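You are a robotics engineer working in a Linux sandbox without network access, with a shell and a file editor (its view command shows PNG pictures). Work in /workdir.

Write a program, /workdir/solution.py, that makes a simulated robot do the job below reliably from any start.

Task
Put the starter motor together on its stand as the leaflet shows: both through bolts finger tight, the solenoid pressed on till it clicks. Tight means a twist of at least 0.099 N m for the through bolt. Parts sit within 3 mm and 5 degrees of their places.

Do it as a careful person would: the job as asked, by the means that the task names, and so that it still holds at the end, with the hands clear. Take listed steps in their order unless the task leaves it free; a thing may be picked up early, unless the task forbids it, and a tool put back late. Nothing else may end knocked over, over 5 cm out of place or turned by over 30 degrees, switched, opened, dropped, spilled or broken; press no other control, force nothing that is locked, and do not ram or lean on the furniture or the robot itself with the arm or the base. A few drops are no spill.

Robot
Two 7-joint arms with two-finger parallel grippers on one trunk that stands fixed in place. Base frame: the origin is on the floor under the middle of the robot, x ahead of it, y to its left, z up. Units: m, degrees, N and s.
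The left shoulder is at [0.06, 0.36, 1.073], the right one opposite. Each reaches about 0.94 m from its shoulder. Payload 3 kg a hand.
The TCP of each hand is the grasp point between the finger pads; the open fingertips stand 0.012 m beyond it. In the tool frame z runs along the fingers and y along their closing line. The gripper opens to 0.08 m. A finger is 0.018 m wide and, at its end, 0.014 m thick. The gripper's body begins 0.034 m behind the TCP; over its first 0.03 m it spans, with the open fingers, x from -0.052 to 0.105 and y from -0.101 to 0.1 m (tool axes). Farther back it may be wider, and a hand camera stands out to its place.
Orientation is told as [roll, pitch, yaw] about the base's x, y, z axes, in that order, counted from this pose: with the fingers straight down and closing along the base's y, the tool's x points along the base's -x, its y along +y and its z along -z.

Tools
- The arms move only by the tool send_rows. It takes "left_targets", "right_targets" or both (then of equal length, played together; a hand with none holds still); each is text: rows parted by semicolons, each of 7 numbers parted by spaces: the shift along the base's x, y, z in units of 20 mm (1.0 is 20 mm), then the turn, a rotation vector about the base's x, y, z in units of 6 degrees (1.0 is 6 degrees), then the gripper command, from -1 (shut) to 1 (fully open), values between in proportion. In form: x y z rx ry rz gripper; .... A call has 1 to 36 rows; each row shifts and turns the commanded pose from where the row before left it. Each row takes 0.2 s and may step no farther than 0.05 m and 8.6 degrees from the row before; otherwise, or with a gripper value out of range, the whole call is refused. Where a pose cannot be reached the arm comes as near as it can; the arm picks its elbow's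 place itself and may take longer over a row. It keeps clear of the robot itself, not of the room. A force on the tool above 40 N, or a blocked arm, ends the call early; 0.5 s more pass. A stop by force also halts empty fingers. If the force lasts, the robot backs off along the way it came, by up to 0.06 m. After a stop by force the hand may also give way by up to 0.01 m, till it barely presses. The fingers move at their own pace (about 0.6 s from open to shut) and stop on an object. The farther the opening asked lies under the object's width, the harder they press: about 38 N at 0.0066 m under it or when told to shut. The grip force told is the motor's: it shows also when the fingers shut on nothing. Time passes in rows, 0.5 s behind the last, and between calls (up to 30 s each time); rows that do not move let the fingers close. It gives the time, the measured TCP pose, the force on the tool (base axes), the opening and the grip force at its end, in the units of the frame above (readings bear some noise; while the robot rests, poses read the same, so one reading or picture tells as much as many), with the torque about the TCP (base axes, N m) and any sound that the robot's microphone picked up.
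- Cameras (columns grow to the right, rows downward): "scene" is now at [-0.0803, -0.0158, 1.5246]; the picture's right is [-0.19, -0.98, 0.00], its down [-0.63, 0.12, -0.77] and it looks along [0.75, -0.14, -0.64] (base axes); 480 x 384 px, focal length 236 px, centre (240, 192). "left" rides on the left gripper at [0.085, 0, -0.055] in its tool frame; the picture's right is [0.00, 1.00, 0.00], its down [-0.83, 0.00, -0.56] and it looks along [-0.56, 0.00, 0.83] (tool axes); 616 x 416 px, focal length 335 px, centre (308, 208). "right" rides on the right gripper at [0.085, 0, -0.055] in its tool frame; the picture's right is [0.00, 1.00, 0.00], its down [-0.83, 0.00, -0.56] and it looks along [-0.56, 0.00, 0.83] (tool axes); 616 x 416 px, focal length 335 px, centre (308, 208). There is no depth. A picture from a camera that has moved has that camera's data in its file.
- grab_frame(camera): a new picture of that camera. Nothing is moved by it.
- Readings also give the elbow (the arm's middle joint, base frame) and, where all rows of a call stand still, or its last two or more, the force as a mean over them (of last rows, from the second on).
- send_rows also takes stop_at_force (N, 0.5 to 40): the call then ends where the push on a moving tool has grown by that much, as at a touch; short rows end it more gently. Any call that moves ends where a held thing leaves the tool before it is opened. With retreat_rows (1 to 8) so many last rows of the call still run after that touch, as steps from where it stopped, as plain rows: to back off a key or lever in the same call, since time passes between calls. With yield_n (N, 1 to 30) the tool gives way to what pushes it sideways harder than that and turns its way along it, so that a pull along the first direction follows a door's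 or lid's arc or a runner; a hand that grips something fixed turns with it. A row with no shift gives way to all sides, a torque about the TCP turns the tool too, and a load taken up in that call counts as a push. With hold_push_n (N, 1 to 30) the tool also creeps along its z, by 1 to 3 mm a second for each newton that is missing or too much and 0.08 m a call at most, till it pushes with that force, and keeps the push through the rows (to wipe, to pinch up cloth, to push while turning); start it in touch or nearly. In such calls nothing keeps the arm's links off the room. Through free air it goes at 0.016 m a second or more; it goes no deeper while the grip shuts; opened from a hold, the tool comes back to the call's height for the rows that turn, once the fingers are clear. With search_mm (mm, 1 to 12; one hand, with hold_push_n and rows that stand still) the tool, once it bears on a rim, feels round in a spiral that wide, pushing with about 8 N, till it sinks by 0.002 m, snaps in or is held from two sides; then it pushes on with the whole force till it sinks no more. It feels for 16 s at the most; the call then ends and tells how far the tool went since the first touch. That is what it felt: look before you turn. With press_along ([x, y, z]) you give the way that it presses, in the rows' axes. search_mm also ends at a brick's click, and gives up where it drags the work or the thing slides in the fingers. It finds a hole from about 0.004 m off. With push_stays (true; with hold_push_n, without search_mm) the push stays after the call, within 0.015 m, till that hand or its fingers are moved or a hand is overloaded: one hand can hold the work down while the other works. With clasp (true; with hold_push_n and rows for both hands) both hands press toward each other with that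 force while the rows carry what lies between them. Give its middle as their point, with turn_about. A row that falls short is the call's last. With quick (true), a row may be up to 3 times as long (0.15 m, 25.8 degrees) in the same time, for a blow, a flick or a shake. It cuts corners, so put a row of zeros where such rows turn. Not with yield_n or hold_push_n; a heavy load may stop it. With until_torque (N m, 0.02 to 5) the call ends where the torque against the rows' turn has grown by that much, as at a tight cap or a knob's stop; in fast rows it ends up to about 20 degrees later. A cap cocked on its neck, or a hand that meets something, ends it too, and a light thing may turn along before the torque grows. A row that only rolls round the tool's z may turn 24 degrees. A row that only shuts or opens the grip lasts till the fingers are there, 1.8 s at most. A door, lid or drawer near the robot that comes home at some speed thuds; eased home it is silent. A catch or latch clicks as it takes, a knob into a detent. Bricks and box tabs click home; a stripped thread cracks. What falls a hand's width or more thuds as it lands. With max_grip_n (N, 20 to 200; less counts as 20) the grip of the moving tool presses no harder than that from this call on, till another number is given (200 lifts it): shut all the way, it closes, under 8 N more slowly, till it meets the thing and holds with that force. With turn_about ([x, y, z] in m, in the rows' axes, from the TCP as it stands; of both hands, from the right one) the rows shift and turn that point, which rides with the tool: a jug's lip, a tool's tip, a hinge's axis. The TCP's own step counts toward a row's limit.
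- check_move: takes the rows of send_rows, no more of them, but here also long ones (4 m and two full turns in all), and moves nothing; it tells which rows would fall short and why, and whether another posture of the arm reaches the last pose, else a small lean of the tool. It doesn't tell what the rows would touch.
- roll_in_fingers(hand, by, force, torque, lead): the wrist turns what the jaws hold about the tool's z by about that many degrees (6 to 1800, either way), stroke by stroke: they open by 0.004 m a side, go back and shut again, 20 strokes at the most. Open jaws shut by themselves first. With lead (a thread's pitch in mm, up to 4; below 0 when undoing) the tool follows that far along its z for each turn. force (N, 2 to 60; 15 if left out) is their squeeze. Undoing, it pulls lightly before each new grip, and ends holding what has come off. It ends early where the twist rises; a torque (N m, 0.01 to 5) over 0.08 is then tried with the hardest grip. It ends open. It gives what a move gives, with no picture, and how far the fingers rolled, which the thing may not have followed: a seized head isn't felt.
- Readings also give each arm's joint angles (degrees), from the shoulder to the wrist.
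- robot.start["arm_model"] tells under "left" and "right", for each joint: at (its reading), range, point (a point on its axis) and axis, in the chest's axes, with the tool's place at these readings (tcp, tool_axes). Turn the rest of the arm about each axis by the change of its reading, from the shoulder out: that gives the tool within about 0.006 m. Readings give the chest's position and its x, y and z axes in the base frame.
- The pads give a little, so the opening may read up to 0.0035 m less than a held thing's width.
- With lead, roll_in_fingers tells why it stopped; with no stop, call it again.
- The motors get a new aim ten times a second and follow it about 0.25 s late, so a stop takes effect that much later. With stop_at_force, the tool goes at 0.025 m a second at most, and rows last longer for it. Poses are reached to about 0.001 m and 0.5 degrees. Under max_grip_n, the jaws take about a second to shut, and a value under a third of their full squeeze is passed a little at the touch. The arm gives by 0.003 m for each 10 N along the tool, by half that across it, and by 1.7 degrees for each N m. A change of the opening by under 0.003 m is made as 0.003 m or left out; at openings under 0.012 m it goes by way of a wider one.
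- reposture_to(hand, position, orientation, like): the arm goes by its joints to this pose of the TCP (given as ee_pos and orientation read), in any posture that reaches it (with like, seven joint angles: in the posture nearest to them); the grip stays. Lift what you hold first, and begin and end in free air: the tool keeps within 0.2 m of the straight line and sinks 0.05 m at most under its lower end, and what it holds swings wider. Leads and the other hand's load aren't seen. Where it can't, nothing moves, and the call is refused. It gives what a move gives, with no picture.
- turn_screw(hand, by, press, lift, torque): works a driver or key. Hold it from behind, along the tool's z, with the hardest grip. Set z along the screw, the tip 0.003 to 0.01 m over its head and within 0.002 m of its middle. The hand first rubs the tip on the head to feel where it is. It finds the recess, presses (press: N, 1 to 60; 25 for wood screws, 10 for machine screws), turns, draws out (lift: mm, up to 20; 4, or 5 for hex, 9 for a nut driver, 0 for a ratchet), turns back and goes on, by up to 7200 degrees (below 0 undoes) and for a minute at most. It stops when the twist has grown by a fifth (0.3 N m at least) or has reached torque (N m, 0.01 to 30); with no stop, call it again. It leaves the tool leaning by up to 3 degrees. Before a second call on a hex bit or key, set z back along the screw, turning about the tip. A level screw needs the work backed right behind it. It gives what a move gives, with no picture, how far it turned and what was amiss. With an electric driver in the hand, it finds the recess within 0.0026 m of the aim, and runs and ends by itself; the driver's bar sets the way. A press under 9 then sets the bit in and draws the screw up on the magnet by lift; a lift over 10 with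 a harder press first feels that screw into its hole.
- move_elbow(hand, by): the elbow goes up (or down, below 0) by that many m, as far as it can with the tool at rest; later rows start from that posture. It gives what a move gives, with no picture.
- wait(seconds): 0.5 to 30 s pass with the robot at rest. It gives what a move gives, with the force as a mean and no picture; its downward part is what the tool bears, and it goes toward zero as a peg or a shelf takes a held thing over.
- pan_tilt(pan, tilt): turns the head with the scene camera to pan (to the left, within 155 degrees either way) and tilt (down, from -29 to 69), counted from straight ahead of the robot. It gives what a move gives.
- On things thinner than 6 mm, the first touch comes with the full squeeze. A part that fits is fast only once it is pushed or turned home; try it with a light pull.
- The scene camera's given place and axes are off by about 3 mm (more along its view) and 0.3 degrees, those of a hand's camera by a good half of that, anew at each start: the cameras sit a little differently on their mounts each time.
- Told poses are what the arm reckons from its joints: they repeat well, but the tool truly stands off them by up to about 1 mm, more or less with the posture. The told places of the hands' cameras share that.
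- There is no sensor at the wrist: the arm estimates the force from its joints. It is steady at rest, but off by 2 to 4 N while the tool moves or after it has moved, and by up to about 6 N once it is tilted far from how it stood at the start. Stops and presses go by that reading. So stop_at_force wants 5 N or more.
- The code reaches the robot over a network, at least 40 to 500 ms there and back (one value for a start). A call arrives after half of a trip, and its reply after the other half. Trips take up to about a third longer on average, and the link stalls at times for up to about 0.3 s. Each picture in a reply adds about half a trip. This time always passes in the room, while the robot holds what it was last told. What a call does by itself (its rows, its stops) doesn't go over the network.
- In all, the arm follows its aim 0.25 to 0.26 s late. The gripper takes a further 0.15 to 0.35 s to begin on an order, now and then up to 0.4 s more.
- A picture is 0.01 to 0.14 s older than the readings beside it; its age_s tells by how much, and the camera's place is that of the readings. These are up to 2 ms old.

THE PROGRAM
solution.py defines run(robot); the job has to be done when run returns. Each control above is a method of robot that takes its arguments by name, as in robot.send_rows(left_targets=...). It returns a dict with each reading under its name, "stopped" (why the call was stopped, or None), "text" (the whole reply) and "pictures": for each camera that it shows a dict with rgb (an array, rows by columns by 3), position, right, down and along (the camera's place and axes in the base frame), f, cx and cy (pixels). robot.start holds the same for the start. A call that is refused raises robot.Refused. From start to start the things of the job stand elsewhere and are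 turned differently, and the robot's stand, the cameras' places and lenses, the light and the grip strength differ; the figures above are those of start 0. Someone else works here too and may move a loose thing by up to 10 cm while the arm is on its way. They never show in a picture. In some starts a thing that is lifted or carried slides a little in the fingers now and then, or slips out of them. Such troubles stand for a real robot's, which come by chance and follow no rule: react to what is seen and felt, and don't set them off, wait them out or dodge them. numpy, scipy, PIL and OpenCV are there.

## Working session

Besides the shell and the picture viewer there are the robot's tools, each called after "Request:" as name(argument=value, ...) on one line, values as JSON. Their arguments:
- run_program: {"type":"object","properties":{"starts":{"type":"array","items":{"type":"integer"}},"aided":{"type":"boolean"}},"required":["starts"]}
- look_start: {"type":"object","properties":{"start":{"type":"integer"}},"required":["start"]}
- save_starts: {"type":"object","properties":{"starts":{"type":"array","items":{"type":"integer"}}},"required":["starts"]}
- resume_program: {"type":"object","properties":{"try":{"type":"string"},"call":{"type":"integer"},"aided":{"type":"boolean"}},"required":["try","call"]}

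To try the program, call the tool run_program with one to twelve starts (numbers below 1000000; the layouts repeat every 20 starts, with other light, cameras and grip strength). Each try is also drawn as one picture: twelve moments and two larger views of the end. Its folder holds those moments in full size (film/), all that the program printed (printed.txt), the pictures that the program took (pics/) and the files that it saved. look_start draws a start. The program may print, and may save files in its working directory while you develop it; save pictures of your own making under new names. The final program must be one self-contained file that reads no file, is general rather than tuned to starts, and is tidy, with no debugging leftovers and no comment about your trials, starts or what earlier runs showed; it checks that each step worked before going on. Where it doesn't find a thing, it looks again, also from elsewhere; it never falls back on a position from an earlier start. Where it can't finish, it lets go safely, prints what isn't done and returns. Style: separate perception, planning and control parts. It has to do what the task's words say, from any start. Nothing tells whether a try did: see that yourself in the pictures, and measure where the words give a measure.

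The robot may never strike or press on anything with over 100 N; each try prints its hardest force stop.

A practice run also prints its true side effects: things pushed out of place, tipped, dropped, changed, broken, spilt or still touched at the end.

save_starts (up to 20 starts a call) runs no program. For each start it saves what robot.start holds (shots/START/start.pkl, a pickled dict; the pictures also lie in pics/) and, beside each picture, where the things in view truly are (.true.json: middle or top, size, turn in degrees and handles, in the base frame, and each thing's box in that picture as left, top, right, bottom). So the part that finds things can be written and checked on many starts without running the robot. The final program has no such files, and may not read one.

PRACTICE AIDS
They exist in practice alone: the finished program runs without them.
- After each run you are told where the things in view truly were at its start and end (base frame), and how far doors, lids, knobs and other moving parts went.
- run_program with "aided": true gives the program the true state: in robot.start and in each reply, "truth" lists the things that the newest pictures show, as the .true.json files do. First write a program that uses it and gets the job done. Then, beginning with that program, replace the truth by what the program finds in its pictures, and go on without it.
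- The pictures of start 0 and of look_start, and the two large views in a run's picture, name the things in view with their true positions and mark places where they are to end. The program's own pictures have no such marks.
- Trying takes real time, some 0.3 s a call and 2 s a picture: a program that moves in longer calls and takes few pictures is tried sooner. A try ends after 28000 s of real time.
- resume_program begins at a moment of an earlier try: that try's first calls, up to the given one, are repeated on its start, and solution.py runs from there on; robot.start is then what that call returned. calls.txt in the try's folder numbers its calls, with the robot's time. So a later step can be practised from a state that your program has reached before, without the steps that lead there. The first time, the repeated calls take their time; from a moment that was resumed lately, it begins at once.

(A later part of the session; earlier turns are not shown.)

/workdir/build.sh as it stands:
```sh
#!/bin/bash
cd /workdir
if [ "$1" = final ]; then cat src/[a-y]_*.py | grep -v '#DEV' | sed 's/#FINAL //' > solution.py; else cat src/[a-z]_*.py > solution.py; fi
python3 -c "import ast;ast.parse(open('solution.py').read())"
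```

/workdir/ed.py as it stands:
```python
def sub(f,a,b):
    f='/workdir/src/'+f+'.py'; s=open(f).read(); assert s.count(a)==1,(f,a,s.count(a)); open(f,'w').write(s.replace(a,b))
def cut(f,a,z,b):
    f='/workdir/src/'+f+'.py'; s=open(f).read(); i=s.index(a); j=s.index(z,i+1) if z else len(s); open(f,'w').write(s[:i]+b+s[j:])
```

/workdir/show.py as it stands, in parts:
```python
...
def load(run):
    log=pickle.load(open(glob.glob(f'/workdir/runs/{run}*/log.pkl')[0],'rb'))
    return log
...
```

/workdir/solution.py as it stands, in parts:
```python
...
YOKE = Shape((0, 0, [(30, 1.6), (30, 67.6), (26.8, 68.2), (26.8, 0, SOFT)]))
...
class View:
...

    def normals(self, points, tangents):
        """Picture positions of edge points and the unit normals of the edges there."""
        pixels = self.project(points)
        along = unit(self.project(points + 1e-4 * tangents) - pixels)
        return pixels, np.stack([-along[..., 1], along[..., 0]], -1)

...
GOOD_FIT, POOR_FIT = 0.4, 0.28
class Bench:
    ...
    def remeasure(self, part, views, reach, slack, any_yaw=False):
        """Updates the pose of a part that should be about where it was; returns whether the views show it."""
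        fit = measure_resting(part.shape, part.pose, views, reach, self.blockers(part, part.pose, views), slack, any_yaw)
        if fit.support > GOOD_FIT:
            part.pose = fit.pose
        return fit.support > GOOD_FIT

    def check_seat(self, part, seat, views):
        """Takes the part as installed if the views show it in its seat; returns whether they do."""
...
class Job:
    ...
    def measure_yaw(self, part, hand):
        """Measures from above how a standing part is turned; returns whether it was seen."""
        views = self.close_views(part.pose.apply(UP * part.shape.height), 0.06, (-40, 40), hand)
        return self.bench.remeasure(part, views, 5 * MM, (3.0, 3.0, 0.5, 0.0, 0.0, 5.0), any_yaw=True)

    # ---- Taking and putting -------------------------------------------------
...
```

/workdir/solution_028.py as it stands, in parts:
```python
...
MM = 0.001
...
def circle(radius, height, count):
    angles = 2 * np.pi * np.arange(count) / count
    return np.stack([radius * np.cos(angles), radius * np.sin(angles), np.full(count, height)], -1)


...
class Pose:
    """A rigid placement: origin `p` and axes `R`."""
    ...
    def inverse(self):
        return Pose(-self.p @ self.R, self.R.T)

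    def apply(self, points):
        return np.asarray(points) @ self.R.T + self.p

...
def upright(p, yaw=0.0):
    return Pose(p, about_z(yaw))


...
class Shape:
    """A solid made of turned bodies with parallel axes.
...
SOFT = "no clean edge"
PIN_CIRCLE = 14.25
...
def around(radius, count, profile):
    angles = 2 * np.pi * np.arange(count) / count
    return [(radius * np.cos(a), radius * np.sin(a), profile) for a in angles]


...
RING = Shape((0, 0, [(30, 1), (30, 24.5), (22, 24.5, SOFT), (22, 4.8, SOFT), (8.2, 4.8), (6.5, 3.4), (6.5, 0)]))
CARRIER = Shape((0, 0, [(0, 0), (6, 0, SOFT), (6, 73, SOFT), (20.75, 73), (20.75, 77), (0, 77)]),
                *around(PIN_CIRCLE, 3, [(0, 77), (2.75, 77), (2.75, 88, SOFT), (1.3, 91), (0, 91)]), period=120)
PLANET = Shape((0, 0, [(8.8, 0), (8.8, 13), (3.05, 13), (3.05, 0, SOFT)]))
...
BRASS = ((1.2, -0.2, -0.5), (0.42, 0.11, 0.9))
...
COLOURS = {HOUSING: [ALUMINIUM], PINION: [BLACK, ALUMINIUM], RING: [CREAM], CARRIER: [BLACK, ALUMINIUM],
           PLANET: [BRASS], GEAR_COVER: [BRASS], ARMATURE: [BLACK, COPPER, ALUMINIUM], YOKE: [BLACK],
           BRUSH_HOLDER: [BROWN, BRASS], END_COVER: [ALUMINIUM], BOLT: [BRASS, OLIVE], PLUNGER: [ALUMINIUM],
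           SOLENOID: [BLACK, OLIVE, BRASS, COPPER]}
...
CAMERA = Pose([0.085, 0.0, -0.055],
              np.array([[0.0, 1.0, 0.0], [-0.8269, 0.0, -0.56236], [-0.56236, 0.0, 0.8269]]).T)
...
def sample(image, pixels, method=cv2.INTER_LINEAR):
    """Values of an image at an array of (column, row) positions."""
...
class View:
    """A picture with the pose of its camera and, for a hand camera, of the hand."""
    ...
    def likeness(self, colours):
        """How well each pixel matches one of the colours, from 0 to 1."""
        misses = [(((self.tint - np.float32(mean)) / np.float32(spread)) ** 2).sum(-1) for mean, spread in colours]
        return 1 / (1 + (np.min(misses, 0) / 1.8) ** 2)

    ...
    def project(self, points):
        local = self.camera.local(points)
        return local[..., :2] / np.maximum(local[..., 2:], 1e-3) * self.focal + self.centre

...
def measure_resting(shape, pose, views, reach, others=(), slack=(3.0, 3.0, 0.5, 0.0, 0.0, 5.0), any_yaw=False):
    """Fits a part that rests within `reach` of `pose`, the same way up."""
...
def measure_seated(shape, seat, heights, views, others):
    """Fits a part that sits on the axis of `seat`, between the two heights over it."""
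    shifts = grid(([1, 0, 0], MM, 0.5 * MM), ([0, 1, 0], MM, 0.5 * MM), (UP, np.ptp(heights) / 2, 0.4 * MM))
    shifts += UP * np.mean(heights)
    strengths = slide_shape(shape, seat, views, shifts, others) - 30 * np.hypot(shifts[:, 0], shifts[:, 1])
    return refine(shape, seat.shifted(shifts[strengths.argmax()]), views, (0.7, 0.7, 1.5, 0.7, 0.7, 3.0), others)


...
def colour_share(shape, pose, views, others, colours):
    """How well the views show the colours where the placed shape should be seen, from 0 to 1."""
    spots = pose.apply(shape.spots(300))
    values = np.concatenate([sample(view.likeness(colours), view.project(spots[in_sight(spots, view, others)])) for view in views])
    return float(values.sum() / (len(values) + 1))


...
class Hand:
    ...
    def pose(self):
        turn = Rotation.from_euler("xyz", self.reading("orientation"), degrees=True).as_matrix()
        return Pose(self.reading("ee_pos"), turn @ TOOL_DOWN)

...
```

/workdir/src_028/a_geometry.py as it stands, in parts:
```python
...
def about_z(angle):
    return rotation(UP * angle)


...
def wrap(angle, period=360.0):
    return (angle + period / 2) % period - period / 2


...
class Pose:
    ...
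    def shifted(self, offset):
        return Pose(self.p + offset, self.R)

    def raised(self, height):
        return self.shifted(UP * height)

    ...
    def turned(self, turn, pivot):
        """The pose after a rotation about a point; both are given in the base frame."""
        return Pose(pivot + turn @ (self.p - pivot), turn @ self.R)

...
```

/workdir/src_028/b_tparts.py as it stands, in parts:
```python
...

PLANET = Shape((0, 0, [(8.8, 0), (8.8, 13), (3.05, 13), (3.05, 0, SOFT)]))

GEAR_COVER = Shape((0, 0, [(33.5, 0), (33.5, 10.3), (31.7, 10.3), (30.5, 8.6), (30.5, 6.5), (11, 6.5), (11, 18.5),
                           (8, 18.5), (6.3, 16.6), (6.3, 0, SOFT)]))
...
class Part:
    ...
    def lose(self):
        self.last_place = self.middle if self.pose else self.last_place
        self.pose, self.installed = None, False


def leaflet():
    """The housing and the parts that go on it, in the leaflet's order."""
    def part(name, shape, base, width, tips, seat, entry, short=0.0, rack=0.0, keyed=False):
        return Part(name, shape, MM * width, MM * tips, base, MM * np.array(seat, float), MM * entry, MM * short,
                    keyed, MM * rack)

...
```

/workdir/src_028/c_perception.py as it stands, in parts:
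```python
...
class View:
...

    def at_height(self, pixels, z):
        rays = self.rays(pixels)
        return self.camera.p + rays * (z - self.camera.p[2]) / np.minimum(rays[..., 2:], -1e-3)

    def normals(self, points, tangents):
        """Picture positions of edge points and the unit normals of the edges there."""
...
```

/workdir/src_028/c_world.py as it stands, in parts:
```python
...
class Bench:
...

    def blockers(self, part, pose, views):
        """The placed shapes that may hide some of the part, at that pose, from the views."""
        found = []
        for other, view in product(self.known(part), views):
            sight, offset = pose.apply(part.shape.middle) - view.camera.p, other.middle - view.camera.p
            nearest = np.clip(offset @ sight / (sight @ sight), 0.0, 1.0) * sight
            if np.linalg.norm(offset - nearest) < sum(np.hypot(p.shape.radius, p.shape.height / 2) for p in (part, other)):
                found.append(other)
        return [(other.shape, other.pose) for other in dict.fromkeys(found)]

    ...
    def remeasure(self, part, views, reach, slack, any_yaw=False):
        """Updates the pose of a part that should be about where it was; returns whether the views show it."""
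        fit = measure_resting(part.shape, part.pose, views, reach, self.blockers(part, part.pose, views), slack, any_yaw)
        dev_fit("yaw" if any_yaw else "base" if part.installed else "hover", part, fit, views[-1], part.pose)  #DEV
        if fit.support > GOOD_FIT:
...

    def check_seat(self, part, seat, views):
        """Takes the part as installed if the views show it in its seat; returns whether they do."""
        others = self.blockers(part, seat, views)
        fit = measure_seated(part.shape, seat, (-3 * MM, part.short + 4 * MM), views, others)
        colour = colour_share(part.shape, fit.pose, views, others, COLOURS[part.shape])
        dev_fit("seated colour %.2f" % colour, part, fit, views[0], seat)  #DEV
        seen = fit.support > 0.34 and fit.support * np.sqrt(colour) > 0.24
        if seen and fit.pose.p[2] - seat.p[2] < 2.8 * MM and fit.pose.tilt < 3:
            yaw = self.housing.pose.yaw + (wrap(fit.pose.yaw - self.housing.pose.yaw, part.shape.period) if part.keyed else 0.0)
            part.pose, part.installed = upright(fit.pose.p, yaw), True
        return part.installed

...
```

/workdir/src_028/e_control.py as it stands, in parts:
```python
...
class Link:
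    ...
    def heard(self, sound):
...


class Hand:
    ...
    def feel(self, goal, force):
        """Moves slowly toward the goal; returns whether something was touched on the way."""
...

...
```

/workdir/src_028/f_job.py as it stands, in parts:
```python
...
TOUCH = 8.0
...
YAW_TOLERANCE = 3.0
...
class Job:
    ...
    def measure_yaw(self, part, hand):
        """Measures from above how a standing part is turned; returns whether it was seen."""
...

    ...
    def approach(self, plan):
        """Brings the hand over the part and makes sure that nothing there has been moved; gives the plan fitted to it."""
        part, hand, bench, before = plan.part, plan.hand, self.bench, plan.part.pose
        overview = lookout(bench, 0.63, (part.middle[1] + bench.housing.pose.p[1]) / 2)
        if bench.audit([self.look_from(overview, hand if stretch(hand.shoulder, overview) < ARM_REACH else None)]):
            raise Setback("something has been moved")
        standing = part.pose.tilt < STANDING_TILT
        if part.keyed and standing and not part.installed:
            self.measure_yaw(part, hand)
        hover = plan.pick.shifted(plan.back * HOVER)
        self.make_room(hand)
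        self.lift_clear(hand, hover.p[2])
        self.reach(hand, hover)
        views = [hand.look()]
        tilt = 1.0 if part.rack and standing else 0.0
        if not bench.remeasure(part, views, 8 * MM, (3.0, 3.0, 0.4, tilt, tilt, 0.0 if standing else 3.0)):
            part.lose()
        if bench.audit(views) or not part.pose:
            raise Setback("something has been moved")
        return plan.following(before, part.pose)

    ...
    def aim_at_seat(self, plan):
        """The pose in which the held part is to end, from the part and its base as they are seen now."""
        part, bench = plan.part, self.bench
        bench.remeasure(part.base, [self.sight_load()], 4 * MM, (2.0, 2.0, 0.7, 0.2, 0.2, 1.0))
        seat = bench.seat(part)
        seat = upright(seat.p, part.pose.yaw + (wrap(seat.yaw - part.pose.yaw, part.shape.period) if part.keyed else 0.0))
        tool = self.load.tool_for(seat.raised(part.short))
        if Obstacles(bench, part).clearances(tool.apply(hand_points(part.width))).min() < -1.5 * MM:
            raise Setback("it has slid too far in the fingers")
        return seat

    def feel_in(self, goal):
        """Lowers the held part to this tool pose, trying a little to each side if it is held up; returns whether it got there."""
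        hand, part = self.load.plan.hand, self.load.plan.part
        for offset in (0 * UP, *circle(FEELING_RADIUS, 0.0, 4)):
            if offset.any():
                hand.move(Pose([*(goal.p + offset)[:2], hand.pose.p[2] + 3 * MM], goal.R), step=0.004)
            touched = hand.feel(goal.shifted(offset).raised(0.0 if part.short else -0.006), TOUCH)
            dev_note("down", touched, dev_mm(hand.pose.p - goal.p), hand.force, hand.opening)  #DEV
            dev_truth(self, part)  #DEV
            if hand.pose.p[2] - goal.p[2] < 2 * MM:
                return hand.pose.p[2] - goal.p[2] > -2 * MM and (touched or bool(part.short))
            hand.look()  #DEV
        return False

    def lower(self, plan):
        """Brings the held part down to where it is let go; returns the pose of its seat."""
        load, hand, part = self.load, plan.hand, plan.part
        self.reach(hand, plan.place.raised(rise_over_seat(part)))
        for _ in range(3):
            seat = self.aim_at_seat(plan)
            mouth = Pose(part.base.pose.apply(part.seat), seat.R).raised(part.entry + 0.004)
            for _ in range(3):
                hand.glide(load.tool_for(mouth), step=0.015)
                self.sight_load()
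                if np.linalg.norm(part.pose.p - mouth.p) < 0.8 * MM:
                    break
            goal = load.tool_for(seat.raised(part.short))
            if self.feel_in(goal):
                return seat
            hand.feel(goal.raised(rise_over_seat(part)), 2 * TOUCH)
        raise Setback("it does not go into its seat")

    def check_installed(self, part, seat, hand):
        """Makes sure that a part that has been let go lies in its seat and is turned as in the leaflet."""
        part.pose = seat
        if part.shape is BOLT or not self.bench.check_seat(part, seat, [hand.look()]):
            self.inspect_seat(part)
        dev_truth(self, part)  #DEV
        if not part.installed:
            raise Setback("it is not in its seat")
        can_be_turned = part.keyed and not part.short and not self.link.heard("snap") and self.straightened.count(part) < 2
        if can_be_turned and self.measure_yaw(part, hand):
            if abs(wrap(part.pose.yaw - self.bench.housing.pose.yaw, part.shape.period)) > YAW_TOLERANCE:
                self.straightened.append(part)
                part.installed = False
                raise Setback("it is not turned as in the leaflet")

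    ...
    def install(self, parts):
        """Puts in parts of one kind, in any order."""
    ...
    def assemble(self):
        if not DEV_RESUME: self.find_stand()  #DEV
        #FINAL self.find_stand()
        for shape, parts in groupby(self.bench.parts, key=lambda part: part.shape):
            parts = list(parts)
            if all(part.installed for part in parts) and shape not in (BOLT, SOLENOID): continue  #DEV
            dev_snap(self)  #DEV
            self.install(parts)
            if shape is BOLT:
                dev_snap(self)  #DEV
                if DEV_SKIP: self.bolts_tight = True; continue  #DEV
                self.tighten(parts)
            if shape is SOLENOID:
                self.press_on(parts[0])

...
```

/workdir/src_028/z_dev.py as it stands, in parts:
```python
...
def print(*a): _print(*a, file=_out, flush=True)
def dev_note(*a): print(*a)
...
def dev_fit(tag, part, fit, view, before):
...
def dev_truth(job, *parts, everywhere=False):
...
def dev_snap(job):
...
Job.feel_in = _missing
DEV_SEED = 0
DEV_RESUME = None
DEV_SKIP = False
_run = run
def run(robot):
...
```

```bash
cd /workdir && cat > t22.py <<'E'
import pickle,glob,numpy as np,cv2,json,sys
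from PIL import Image
exec(open('solution_028.py').read())
def mkview(e):
    p=dict(e['pic']); p['rgb']=cv2.imdecode(p['rgb'],1) if p['rgb'].ndim<3 else p['rgb']
    return View(p,Pose(*e['cam']),Pose(*e['tool']),e['opening'])
def loadview(f):
    j=json.load(open(f)); j['rgb']=np.array(Image.open(f[:-4]+'png').convert('RGB'))
    R=Rotation.from_matrix(np.array([j[k] for k in('right','down','along')]).T).as_matrix()
    v=View(j,Pose(j['position'],R)); v.file=f; v.tool=v.camera@CAMERA.inverse(); v.opening=.08
    return v
def cases():
    for o in pickle.load(open('v/planets.pkl','rb')):
        vs=[mkview(e) for e in o['views']]; ring,car=Pose(*o['ring']),Pose(*o['car'])
        seats=[upright(car.apply([x*MM,y*MM,.077])) for x,y,_ in around(PIN_CIRCLE-.6,3,())]
        there=[any(np.linalg.norm(np.array(c)-s.p-[0,0,.0065])<.005 for c,t in o['truth']) for s in seats]
        own=int(np.argmin([np.linalg.norm(s.p-o['seat'][0]) for s in seats]))
        for k,s in enumerate(seats):
            if k==own or (not there[k] and k>own):
                yield o['tag']+'.%d'%k,vs,s,[(RING,ring),(CARRIER,car)]+[(PLANET,seats[j]) for j in range(3) if there[j] and j!=k],there[k]
    d='runs/028_start80/pics/'
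    for ns,there in [(['297_right'],(0,0,1)),(['325_right'],(1,0,1)),(['328_right','330_right','332_right'],(1,0,1)),(['334_right','336_right','338_right'],(1,0,1)),(['463_left'],(1,1,1)),(['467_right','469_right','471_right'],(1,1,1))]:
        vs=[loadview(d+n+'.json') for n in ns]
        r=measure_resting(RING,upright((.7705,-.1195,.826)),vs,4*MM,(),(3,3,1,0,0,0))
        for yaw in (-3,-7):
            car=upright(r.pose.p+[0,0,-.0682],yaw)
            seats=[upright(car.apply([x*MM,y*MM,.077])) for x,y,_ in around(PIN_CIRCLE-.6,3,())]
            for k,s in enumerate(seats):
                yield '80/%s/%d.%d'%(ns[0],yaw,k),vs,s,[(RING,r.pose),(CARRIER,car)]+[(PLANET,seats[j]) for j in range(3) if there[j] and j!=k],bool(there[k])
if __name__=='__main__':
    TOP=Shape((0,0,[(8.8,11,SOFT),(8.8,13),(3.05,13),(3.05,11,SOFT)]))
    FACE=Shape((0,0,[(7.5,12.5,SOFT),(7.5,13),(5.5,13),(5.5,12.5,SOFT)]))
    R=[]
    for tag,vs,seat,oth,there in cases():
        row=[]
        for sh in (PLANET,TOP):
            fit=measure_seated(sh,seat,(-3*MM,13*MM),vs,oth)
            col=colour_share(sh,fit.pose,vs,oth,COLOURS[PLANET])
            face=fit.pose.apply(np.concatenate([circle(.0048,.013,12),circle(.0062,.013,12)]))
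            c2=np.mean([sample(v.likeness([BRASS]),v.project(face)).mean() for v in vs])
            row+=[fit.support,col,(fit.pose.p[2]-seat.p[2])*1e3,c2]
        R.append((tag,there,row))
    pickle.dump(R,open('v/r22.pkl','wb'))
    for there in (True,False):
        A=np.array([r[2] for r in R if r[1]==there]); print(there,len(A)); print(np.percentile(A,[0,2,5,25,50,75,95,98,100],axis=0).round(2))
    for tag,there,row in R:
        if tag.startswith('80'): print(tag,there,np.round(row,2))
E
time python3 t22.py
```

```text
True 125
[[ 0.28  0.42 -3.07  0.44  0.3   0.54 -3.09  0.45]
 [ 0.29  0.43 -2.48  0.65  0.34  0.66 -2.89  0.65]
 [ 0.31  0.45 -1.86  0.71  0.35  0.67 -2.24  0.72]
 [ 0.44  0.58 -0.45  0.78  0.44  0.72 -0.42  0.78]
 [ 0.55  0.66  0.31  0.81  0.54  0.76  0.39  0.8 ]
 [ 0.62  0.77  0.82  0.85  0.62  0.79  0.9   0.85]
 [ 0.69  0.83  2.37  0.92  0.68  0.82  2.19  0.92]
 [ 0.71  0.84  2.85  0.94  0.71  0.84  2.9   0.95]
 [ 0.75  0.87  5.13  0.97  0.74  0.86  4.03  0.97]]
False 67
[[ 0.17  0.08 -3.62  0.08  0.16  0.08 -3.11  0.08]
 [ 0.18  0.08 -3.15  0.08  0.17  0.09 -3.03  0.08]
 [ 0.2   0.09 -2.86  0.09  0.2   0.09 -2.84  0.09]
 [ 0.23  0.12 -2.29  0.11  0.25  0.13 -2.33  0.11]
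 [ 0.3   0.18 -1.52  0.2   0.31  0.2  -1.8   0.2 ]
 [ 0.35  0.27  9.06  0.25  0.38  0.27  2.05  0.25]
 [ 0.39  0.34 12.71  0.36  0.47  0.38 12.14  0.36]
 [ 0.42  0.36 13.    0.38  0.48  0.41 12.75  0.38]
 [ 0.45  0.39 13.73  0.38  0.52  0.46 13.24  0.43]]
80/297_right/-3.0 False [ 0.38  0.36 12.52  0.38  0.45  0.41 11.66  0.38]
80/297_right/-3.1 False [ 0.35  0.32 13.73  0.3   0.4   0.35 13.24  0.3 ]
80/297_right/-3.2 True [ 0.44  0.74 -1.46  0.82  0.42  0.76 -0.56  0.83]
80/297_right/-7.0 False [ 0.37  0.35 12.51  0.38  0.44  0.41 12.35  0.38]
80/297_right/-7.1 False [ 0.34  0.32 13.08  0.3   0.4   0.35 12.73  0.3 ]
80/297_right/-7.2 True [ 0.41  0.78 -0.59  0.82  0.35  0.78  0.44  0.81]
80/325_right/-3.0 True [0.39 0.5  0.39 0.68 0.32 0.7  1.39 0.75]
80/325_right/-3.1 False [0.22 0.13 1.08 0.15 0.27 0.16 0.91 0.15]
80/325_right/-3.2 True [ 0.36  0.66 -0.43  0.63  0.45  0.72 -0.4   0.63]
80/325_right/-7.0 True [0.42 0.5  0.72 0.66 0.36 0.74 0.63 0.72]
80/325_right/-7.1 False [ 0.22  0.13 -0.81  0.15  0.23  0.15 -0.98  0.15]
80/325_right/-7.2 True [0.43 0.63 0.57 0.64 0.5  0.68 0.84 0.63]
80/328_right/-3.0 True [ 0.34  0.59  1.54  0.78  0.36  0.73 -0.02  0.78]
80/328_right/-3.1 False [0.2  0.16 1.32 0.21 0.22 0.19 0.32 0.19]
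80/328_right/-3.2 True [ 0.33  0.63 -0.43  0.77  0.37  0.73 -1.33  0.76]
80/328_right/-7.0 True [0.3  0.56 0.41 0.78 0.38 0.73 0.46 0.78]
80/328_right/-7.1 False [ 0.22  0.16 -0.08  0.19  0.26  0.18 -0.89  0.19]
80/328_right/-7.2 True [0.31 0.64 0.55 0.78 0.34 0.72 1.03 0.79]
80/334_right/-3.0 True [0.36 0.56 1.03 0.78 0.47 0.72 1.22 0.78]
80/334_right/-3.1 False [ 0.21  0.17 -0.49  0.2   0.23  0.19 -0.49  0.2 ]
80/334_right/-3.2 True [ 0.33  0.64 -0.08  0.76  0.42  0.71  1.4   0.77]
80/334_right/-7.0 True [0.33 0.54 1.2  0.78 0.4  0.73 0.57 0.78]
80/334_right/-7.1 False [ 0.21  0.16 -0.57  0.2   0.21  0.2  -0.42  0.2 ]
80/334_right/-7.2 True [0.33 0.65 0.34 0.76 0.42 0.72 1.04 0.77]
80/463_left/-3.0 True [0.67 0.5  1.85 0.9  0.71 0.72 2.89 0.91]
80/463_left/-3.1 True [ 0.32  0.58 -2.9   0.44  0.36  0.54 -2.25  0.45]
80/463_left/-3.2 True [ 0.66  0.45 -0.49  0.9   0.64  0.77  0.39  0.9 ]
80/463_left/-7.0 True [0.69 0.48 1.92 0.91 0.54 0.76 2.03 0.9 ]
80/463_left/-7.1 True [ 0.44  0.68 -0.62  0.85  0.41  0.69 -0.28  0.85]
80/463_left/-7.2 True [0.67 0.43 0.73 0.9  0.67 0.75 0.71 0.9 ]
80/467_right/-3.0 True [0.29 0.57 2.47 0.79 0.4  0.72 2.23 0.79]
80/467_right/-3.1 True [0.28 0.55 5.13 0.77 0.34 0.66 4.03 0.78]
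80/467_right/-3.2 True [0.34 0.63 1.25 0.79 0.41 0.7  0.99 0.78]
80/467_right/-7.0 True [0.31 0.58 2.93 0.8  0.37 0.72 2.53 0.79]
80/467_right/-7.1 True [0.28 0.55 4.21 0.8  0.4  0.67 2.9  0.81]
80/467_right/-7.2 True [0.35 0.64 2.44 0.78 0.39 0.7  1.41 0.79]
real	0m14.624s
user	0m14.691s
sys	0m0.128s
```

```bash
cd /workdir && ls shots | wc -l; ls shots/5 shots/5/pics; ls runs/028_start80/pics | head -5; cat > t23.py <<'E'
# camera quality per start: brightness of the table, blur from the finger's edges
import glob,json,sys,numpy as np,cv2
from PIL import Image
def q(f):
    a=np.array(Image.open(f).convert('RGB')).astype('f4'); g=a.mean(-1)
    g1=cv2.GaussianBlur(g,(0,0),.5); g2=cv2.GaussianBlur(g,(0,0),2.0)
    m=lambda x:np.hypot(cv2.Sobel(x,5,1,0),cv2.Sobel(x,5,0,1))
    m1,m2=m(g1),m(g2); k=(m2>np.percentile(m2,97))&(m2>=cv2.dilate(m2,np.ones((3,3)))*.93)
    blue=a[...,2]-a[...,0]; t=blue>np.percentile(blue,85)
    return np.median(m1[k]/m2[k]), np.median(a[t][:,1]), np.median(np.abs(g-cv2.medianBlur(g,3))[t]+0)+np.abs(g-cv2.blur(g,(3,3)))[t].mean()
rows=[]
for d in sorted(glob.glob('shots/*'))+sorted(glob.glob('runs/02[58]_*')):
    r=[]
    for s in('left','right'):
        fs=sorted(glob.glob(d+'/pics/*_%s.png'%s)); r+=q(fs[0])
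    rows.append((d,r))
A=np.array([r for _,r in rows]); print(np.percentile(A,[0,5,25,50,75,100],axis=0).round(2))
for d,r in sorted(rows,key=lambda x:x[1][3]*np.sqrt(x[1][4]))[:16]: print(d,np.round(r,2))
print()
for d,r in sorted(rows,key=lambda x:x[1][0]*np.sqrt(x[1][1]))[:6]: print(d,np.round(r,2))
print([ (d,np.round(r,2)) for d,r in rows if d.endswith('start80')])
E
python3 t23.py; grep -h "hover planet gear" runs/02[3467]_*/out.txt | awk '{for(i=1;i<=NF;i++) if($i=="sup"){split($(i+1),a,"/"); if(a[1]<0.5) print}}' | cut -c1-140
```

```text
60
shots/5:
pics
start.pkl

shots/5/pics:
000_left.json
000_left.png
000_left.true.json
000_right.json
000_right.png
000_right.true.json
000_scene.json
000_scene.png
000_scene.true.json
000_left.json
000_left.png
000_right.json
000_right.png
000_scene.json
[[  1.85  91.     0.78   1.8   94.     0.78]
 [  1.94 102.     0.89   1.86  99.1    0.88]
 [  2.18 110.     1.11   2.07 113.     1.14]
 [  2.32 117.5    1.68   2.22 123.5    1.66]
 [  2.46 126.75   2.07   2.35 136.75   1.93]
 [  2.8  164.     2.61   2.63 158.     2.72]]
runs/028_start80 [  2.74 115.     1.74   1.85  98.     1.  ]
shots/6 [  2.44 110.     1.62   1.86 113.     0.85]
shots/12 [  1.94 112.     0.93   1.81 121.     0.87]
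shots/16 [  2.38 105.     1.66   1.98 102.     0.89]
runs/028_start75 [ 2.52 91.    1.5   2.07 94.    1.6 ]
runs/028_start70 [  1.85 111.     2.25   1.9  112.     1.77]
shots/40 [  2.21 105.     1.     1.93 109.     0.78]
shots/41 [  2.5  118.     2.29   1.88 116.     0.96]
runs/028_start73 [  2.41 104.     1.     1.89 117.     1.02]
runs/028_start77 [  2.44 125.     2.36   1.85 123.     0.87]
shots/14 [  1.87 110.     1.54   2.07 101.     0.91]
shots/57 [  2.37  97.     1.74   1.93 117.     2.37]
shots/48 [  2.27 117.     2.38   2.07 103.     1.74]
shots/18 [  2.21 118.     1.15   1.8  138.     1.63]
shots/56 [  2.46 128.     2.39   2.19  97.     0.96]
shots/35 [  2.31 111.     1.72   1.93 130.     1.71]

runs/028_start70 [  1.85 111.     2.25   1.9  112.     1.77]
shots/14 [  1.87 110.     1.54   2.07 101.     0.91]
shots/43 [  1.94 104.     2.43   2.22 142.     1.67]
runs/028_start76 [  2.01 104.     0.91   2.19 113.     1.67]
shots/12 [  1.94 112.     0.93   1.81 121.     0.87]
shots/39 [  1.99 112.     0.83   2.26 129.     0.96]
[('runs/028_start80', array([  2.74, 115.  ,   1.74,   1.85,  98.  ,   1.  ], dtype=float32))]
  fit 49 hover planet gear moved [-1.  -0.1 -0. ] [ 0. -0.  0.] sup 0.47/110 at [ 661.4 -198.4  741.1] yaw -0.0
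  fit 66 hover planet gear moved [ 5.  -1.2  0.1] [-0.  0.  0.] sup 0.31/137 at [ 782.1 -114.7  848.4] yaw -0.2
  fit 71 hover planet gear moved [-8.1 -0.4  0. ] [-0.  0. -0.] sup 0.40/131 at [ 768.  -113.3  853.4] yaw 0.0
  fit 76 hover planet gear moved [-4.  8. -0.] [ 0. -0.  0.] sup 0.39/129 at [ 767.5 -110.9  860.9] yaw -0.0
  fit 81 hover planet gear moved [-7.5  7.3 -0. ] [-0.  0. -0.] sup 0.32/131 at [ 762.  -109.9  863.3] yaw 0.3
  fit 86 hover planet gear moved [-5.1  7.1 -0. ] [ 0.   0.  -0.4] sup 0.37/138 at [ 764.  -111.5  862.4] yaw -0.6
  fit 91 hover planet gear moved [ 9.5  6.9 -0. ] [ 0. -0.  0.] sup 0.31/123 at [ 780.1 -112.6  862.7] yaw 0.0
  fit 96 hover planet gear moved [-5.7  5.  -0. ] [ 0.  0. -0.] sup 0.37/145 at [ 767.5 -110.6  859.2] yaw -0.3
  fit 101 hover planet gear moved [6.1 5.1 0. ] [0.  0.  0.7] sup 0.31/114 at [ 780.9 -108.4  859.5] yaw -0.1
  fit 106 hover planet gear moved [-4.9  5.6  0. ] [-0. -0. -0.] sup 0.36/144 at [ 765.5 -110.9  861.5] yaw 0.2
  fit 111 hover planet gear moved [-6.7 -6.7  0. ] [-0.  -0.  -1.5] sup 0.31/137 at [ 771.8 -122.2  858. ] yaw -2.6
  fit 116 hover planet gear moved [-5.6  4.1 -0. ] [ 0.   0.  -0.9] sup 0.34/118 at [ 765.1 -114.8  855. ] yaw 0.6
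  fit 121 hover planet gear moved [-4.2 -5.7 -0. ] [-0.  0.  0.] sup 0.25/114 at [ 767.8 -123.8  859.9] yaw -0.3
  fit 126 hover planet gear moved [-8.1 -6.6  0. ] [0. 0. 0.] sup 0.31/131 at [ 768.7 -119.9  848.5] yaw -0.5
  fit 131 hover planet gear moved [-5.7  6.9  0. ] [-0.  0.  0.] sup 0.40/139 at [ 766.3 -111.3  860.1] yaw 0.4
  fit 136 hover planet gear moved [-1.8  5.9 -0. ] [0. 0. 0.] sup 0.44/112 at [ 774.3 -107.3  847. ] yaw 0.5
  fit 141 hover planet gear moved [-4.7  7.7 -0. ] [-0.  -0.  -0.4] sup 0.36/145 at [ 762.4 -108.6  865. ] yaw -0.3
  fit 44 hover planet gear moved [-0.   3.8 -0. ] [ 0. -0.  0.] sup 0.13/112 at [ 633.8 -160.9  739.7] yaw -0.0
  fit 59 hover planet gear moved [4.  5.6 0. ] [ 0. -0.  0.] sup 0.07/124 at [ 576.9 -149.   740.1] yaw -0.0
  fit 47 hover planet gear moved [-3.2  0.4 -0.2] [-0.  0. -0.] sup 0.43/121 at [ 587.5 -214.6  741.5] yaw -0.0
  fit 63 hover planet gear moved [-1.8  0.8 -0.1] [ 0. -0.  0.] sup 0.49/112 at [ 593.2 -220.2  741.3] yaw -98.4
  fit 68 hover planet gear moved [-2.1  1.7 -0.1] [ 0. -0.  0.] sup 0.43/122 at [ 618.4 -215.9  741.7] yaw -104.0
  fit 48 hover planet gear moved [-2.8  1.2 -0. ] [-0.  0.  0.] sup 0.49/121 at [666.1 -71.4 740.1] yaw -0.0
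  fit 62 hover planet gear moved [-0.3  0.4  0.2] [-0.  0.  0.] sup 0.49/137 at [ 713.6 -228.9  739.3] yaw -131.6
```

```bash
cd /workdir && cat > t24.py <<'E'
exec(open('t22.py').read().split("if __name__")[0])
TOP=Shape((0,0,[(8.8,11,SOFT),(8.8,13),(3.05,13),(3.05,11,SOFT)]))
import collections
N=collections.defaultdict(lambda:np.zeros(4,int))
for tag,vs,seat,oth,there in cases():
    for up in ((0,7,9,12) if there else (0,)):
        s=seat.raised(-up*MM); o=[(a,b.raised(-up*MM)) for a,b in oth]
        f=measure_seated(PLANET,s,(-3*MM,13*MM),vs,o); c=colour_share(PLANET,f.pose,vs,o,[BRASS])
        old=f.support>.34 and f.support*c**.5>.24 and f.pose.p[2]-s.p[2]<2.8*MM and f.pose.tilt<3
        f=measure_seated(TOP,s,(-3*MM,13*MM),vs,o); c=colour_share(TOP,f.pose,vs,o,[BRASS]); h=f.pose.p[2]-s.p[2]
        N[there,up,len(vs)]+=[1,old,c>.5 and h<4.5*MM,c>.5 and h<4.5*MM and f.support>.28]
        if there and up==0 and not(c>.5 and h<4.5*MM): print('rejected',tag,c,h)
for k in sorted(N): print('there %s proud %d mm, %d views:'%k,'n, old, new, new+support',N[k])
E
time python3 t24.py
```

```text
there False proud 0 mm, 1 views: n, old, new, new+support [45  0  0  0]
there False proud 0 mm, 3 views: n, old, new, new+support [22  0  0  0]
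there True proud 0 mm, 1 views: n, old, new, new+support [107 104 107 107]
there True proud 0 mm, 3 views: n, old, new, new+support [18  8 18 18]
there True proud 7 mm, 1 views: n, old, new, new+support [107   0   3   3]
there True proud 7 mm, 3 views: n, old, new, new+support [18  0  0  0]
there True proud 9 mm, 1 views: n, old, new, new+support [107   0   0   0]
there True proud 9 mm, 3 views: n, old, new, new+support [18  0  0  0]
there True proud 12 mm, 1 views: n, old, new, new+support [107   0   0   0]
there True proud 12 mm, 3 views: n, old, new, new+support [18  0  0  0]
real	0m26.891s
user	0m26.940s
sys	0m0.144s
```

```bash
cd /workdir && python3 - <<'E'
from ed import *
sub('b_tparts', '''PLANET = Shape((0, 0, [(8.8, 0), (8.8, 13), (3.05, 13), (3.05, 0, SOFT)]))
''', '''PLANET = Shape((0, 0, [(8.8, 0), (8.8, 13), (3.05, 13), (3.05, 0, SOFT)]))
PLANET_TOP_ONLY = Shape((0, 0, [(8.8, 11, SOFT), (8.8, 13), (3.05, 13), (3.05, 11, SOFT)]))
''')
sub('c_world', '''        others = self.blockers(part, seat, views)
        fit = measure_seated(part.shape, seat, (-3 * MM, part.short + 4 * MM), views, others)
        colour = colour_share(part.shape, fit.pose, views, others, COLOURS[part.shape])
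        dev_fit("seated colour %.2f" % colour, part, fit, views[0], seat)  #DEV
        seen = fit.support > 0.34 and fit.support * np.sqrt(colour) > 0.24
        if seen and fit.pose.p[2] - seat.p[2] < 2.8 * MM and fit.pose.tilt < 3:
''', '''        shape, others = PLANET_TOP_ONLY if part.shape is PLANET else part.shape, self.blockers(part, seat, views)
        fit = measure_seated(shape, seat, (-3 * MM, part.short + 4 * MM), views, others)
        colour, height = colour_share(shape, fit.pose, views, others, COLOURS[part.shape]), fit.pose.p[2] - seat.p[2]
        dev_fit("seated colour %.2f" % colour, part, fit, views[0], seat)  #DEV
        if part.shape is PLANET:
            # Among the ring's teeth a planet is told by its brass top; one that has missed its pin stands a centimetre proud.
            seated = colour > 0.5 and height < 4.5 * MM
        else:
            seated = fit.support > 0.34 and fit.support * np.sqrt(colour) > 0.24 and height < 2.8 * MM
        if seated and fit.pose.tilt < 3:
''')
sub('c_perception', '''    def at_height(self, pixels, z):
        rays = self.rays(pixels)
        return self.camera.p + rays * (z - self.camera.p[2]) / np.minimum(rays[..., 2:], -1e-3)

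''', '')
sub('c_world', '''    def blockers(self, part, pose, views):''', '''    def misturn(self, part):
        """The angle by which a part has yet to be turned to stand as in the leaflet."""
        return wrap(self.housing.pose.yaw - part.pose.yaw, part.shape.period) if part.keyed else 0.0

    def blockers(self, part, pose, views):''')
sub('f_job', '''        if not bench.remeasure(part, views, 8 * MM, (3.0, 3.0, 0.4, tilt, tilt, 0.0 if standing else 3.0)):
            part.lose()
''', '''        seen = bench.remeasure(part, views, 8 * MM, (3.0, 3.0, 0.4, tilt, tilt, 0.0 if standing else 3.0))
        if not seen and not part.installed:
            part.lose()
''')
sub('f_job', '''        seat = bench.seat(part)
        seat = upright(seat.p, part.pose.yaw + (wrap(seat.yaw - part.pose.yaw, part.shape.period) if part.keyed else 0.0))
''', '''        seat = upright(bench.seat(part).p, part.pose.yaw + bench.misturn(part))
        if part.shape is CARRIER: seat = upright(seat.p, seat.yaw + DEV_TWIST * (-1) ** int(abs(self.link.robot.start["left_ee_pos"][0]) * 1e4))  #DEV
''')
sub('f_job', '''    def lower(self, plan):''', '''    def steer_carrier(self, seat):
        """Turns the carrier as in the leaflet by the planet that is held on one of its pins; gives the planet's seat then."""
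        hand, carrier = self.load.plan.hand, self.load.plan.part.base
        angle = self.bench.misturn(carrier)
        dev_note("   carrier misturn", round(angle, 1))  #DEV
        if abs(angle) < YAW_TOLERANCE:
            return seat
        steered = seat.turned(about_z(angle), carrier.pose.p)
        hand.feel(hand.aim.shifted(steered.p - seat.p), TOUCH)
        carrier.pose = upright(carrier.pose.p, carrier.pose.yaw + angle)
        return steered

    def lower(self, plan):''')
sub('f_job', '''            if self.feel_in(goal):
                return seat
''', '''            if self.feel_in(goal):
                return self.steer_carrier(seat) if part.shape is PLANET else seat
''')
sub('f_job', '''        can_be_turned = part.keyed and not part.short and not self.link.heard("snap") and self.straightened.count(part) < 2
        if can_be_turned and self.measure_yaw(part, hand):
            if abs(wrap(part.pose.yaw - self.bench.housing.pose.yaw, part.shape.period)) > YAW_TOLERANCE:
''', '''        if part.keyed and not self.link.heard("snap") and self.measure_yaw(part, hand):
            if abs(self.bench.misturn(part)) > YAW_TOLERANCE and not part.short and self.straightened.count(part) < 2:
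''')
sub('f_job', '''            dev_snap(self)  #DEV
            self.install(parts)
''', '''            dev_snap(self)  #DEV
            if shape is DEV_UNTIL: return  #DEV
            self.install(parts)
''')
sub('f_job', '''        dev_truth(self, part)  #DEV
        if not part.installed:
''', '''        dev_truth(self, part, *[part.base] * (part.shape is PLANET))  #DEV
        if not part.installed:
''')
sub('z_dev','DEV_SEED = 0\n','DEV_SEED = 0\nDEV_TWIST = 0\nDEV_UNTIL = None\n')
E
grep -n "rays" src/*.py; grep -h "seated" runs/02[3467]_*/out.txt | grep "ring gear\|plunger\|solenoid" | awk '{for(i=1;i<=NF;i++) if($i=="sup"){split($(i+1),a,"/"); if(a[1]<0.5) print}}' | cut -c1-150; grep -l "seated.*ring gear.*sup 0.33" runs/02*/out.txt
```

```text
src/c_perception.py:90:    def rays(self, pixels):
  fit 138 seated colour 0.72 solenoid moved [-0.1 -0.9  1. ] [-0.4 -0.2  3.7] sup 0.49/548 at [ 770.  -179.4  826.6] yaw 3.7
  fit 56 seated colour 0.31 ring gear moved [-0.7  0.2 -4. ] [ 0.2 -0.2  0. ] sup 0.34/676 at [ 769.4 -119.9  822.1] yaw -0.1
  fit 96 seated colour 0.30 ring gear moved [-0.5  0.3 -4.3] [ 0.3 -0.1 -0. ] sup 0.33/674 at [ 769.5 -119.8  821.8] yaw -0.1
  fit 151 seated colour 0.32 solenoid moved [ 0.1  0.2 -4.3] [ 0.  -0.1  0.8] sup 0.12/820 at [ 771.2 -178.4  821.9] yaw -53.9
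  fit 165 seated colour 0.85 solenoid plunger moved [ 0.6 -0.1 -2.7] [0.  0.3 0. ] sup 0.29/219 at [ 771.7 -177.9  807.4] yaw 0.0
  fit 209 seated colour 0.84 solenoid plunger moved [ 0.3 -0.1 -2.4] [-0.   0.1 -0. ] sup 0.24/215 at [ 770.3 -179.5  808.5] yaw -0.4
  fit 208 seated colour 0.86 solenoid plunger moved [-0.2 -0.   2.3] [-0. -0.  0.] sup 0.15/271 at [ 770.5 -178.3  812. ] yaw -0.2
runs/024_start11/out.txt
```

```bash
cd /workdir && python3 - <<'E'
from ed import *
cut('c_perception','    def rays(self, pixels):','    def normals(','')
sub('c_world', '''        """Updates the pose of a part that should be about where it was; returns whether the views show it."""''',
 '''        """Updates the pose of a part that should be about where it was, if the views show it well; gives the fit's support."""''')
sub('c_world', '''        return fit.support > GOOD_FIT

''', '''        return fit.support

''')
sub('f_job', '''(3.0, 3.0, 0.5, 0.0, 0.0, 5.0), any_yaw=True)
''', '''(3.0, 3.0, 0.5, 0.0, 0.0, 5.0), any_yaw=True) > GOOD_FIT
''')
sub('f_job', '''        seen = bench.remeasure(part, views, 8 * MM, (3.0, 3.0, 0.4, tilt, tilt, 0.0 if standing else 3.0))
        if not seen and not part.installed:
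''', '''        support = bench.remeasure(part, views, 8 * MM, (3.0, 3.0, 0.4, tilt, tilt, 0.0 if standing else 3.0))
        if support <= (POOR_FIT if part.installed else GOOD_FIT):
''')
E
grep -n "remeasure" src/*.py | cut -c1-150; ./build.sh && cat >> solution.py <<'E'
DEV_SKIP = True
DEV_TWIST = 8
DEV_UNTIL = YOKE
E
```

```text
src/c_world.py:126:    def remeasure(self, part, views, reach, slack, any_yaw=False):
src/c_world.py:167:        self.remeasure(bolt.base, views, 3 * MM, (2.0, 2.0, 0.7, 0.2, 0.2, 3.0), any_yaw=True)
src/f_job.py:161:        return self.bench.remeasure(part, views, 5 * MM, (3.0, 3.0, 0.5, 0.0, 0.0, 5.0), any_yaw=True) > GOOD_FIT
src/f_job.py:196:        support = bench.remeasure(part, views, 8 * MM, (3.0, 3.0, 0.4, tilt, tilt, 0.0 if standing else 3.0))
src/f_job.py:322:        bench.remeasure(part.base, [self.sight_load()], 4 * MM, (2.0, 2.0, 0.7, 0.2, 0.2, 1.0))
src/f_job.py:453:        bench.remeasure(bolt.base, views, 4 * MM, (2.0, 2.0, 0.7, 0.2, 0.2, 2.0))
```

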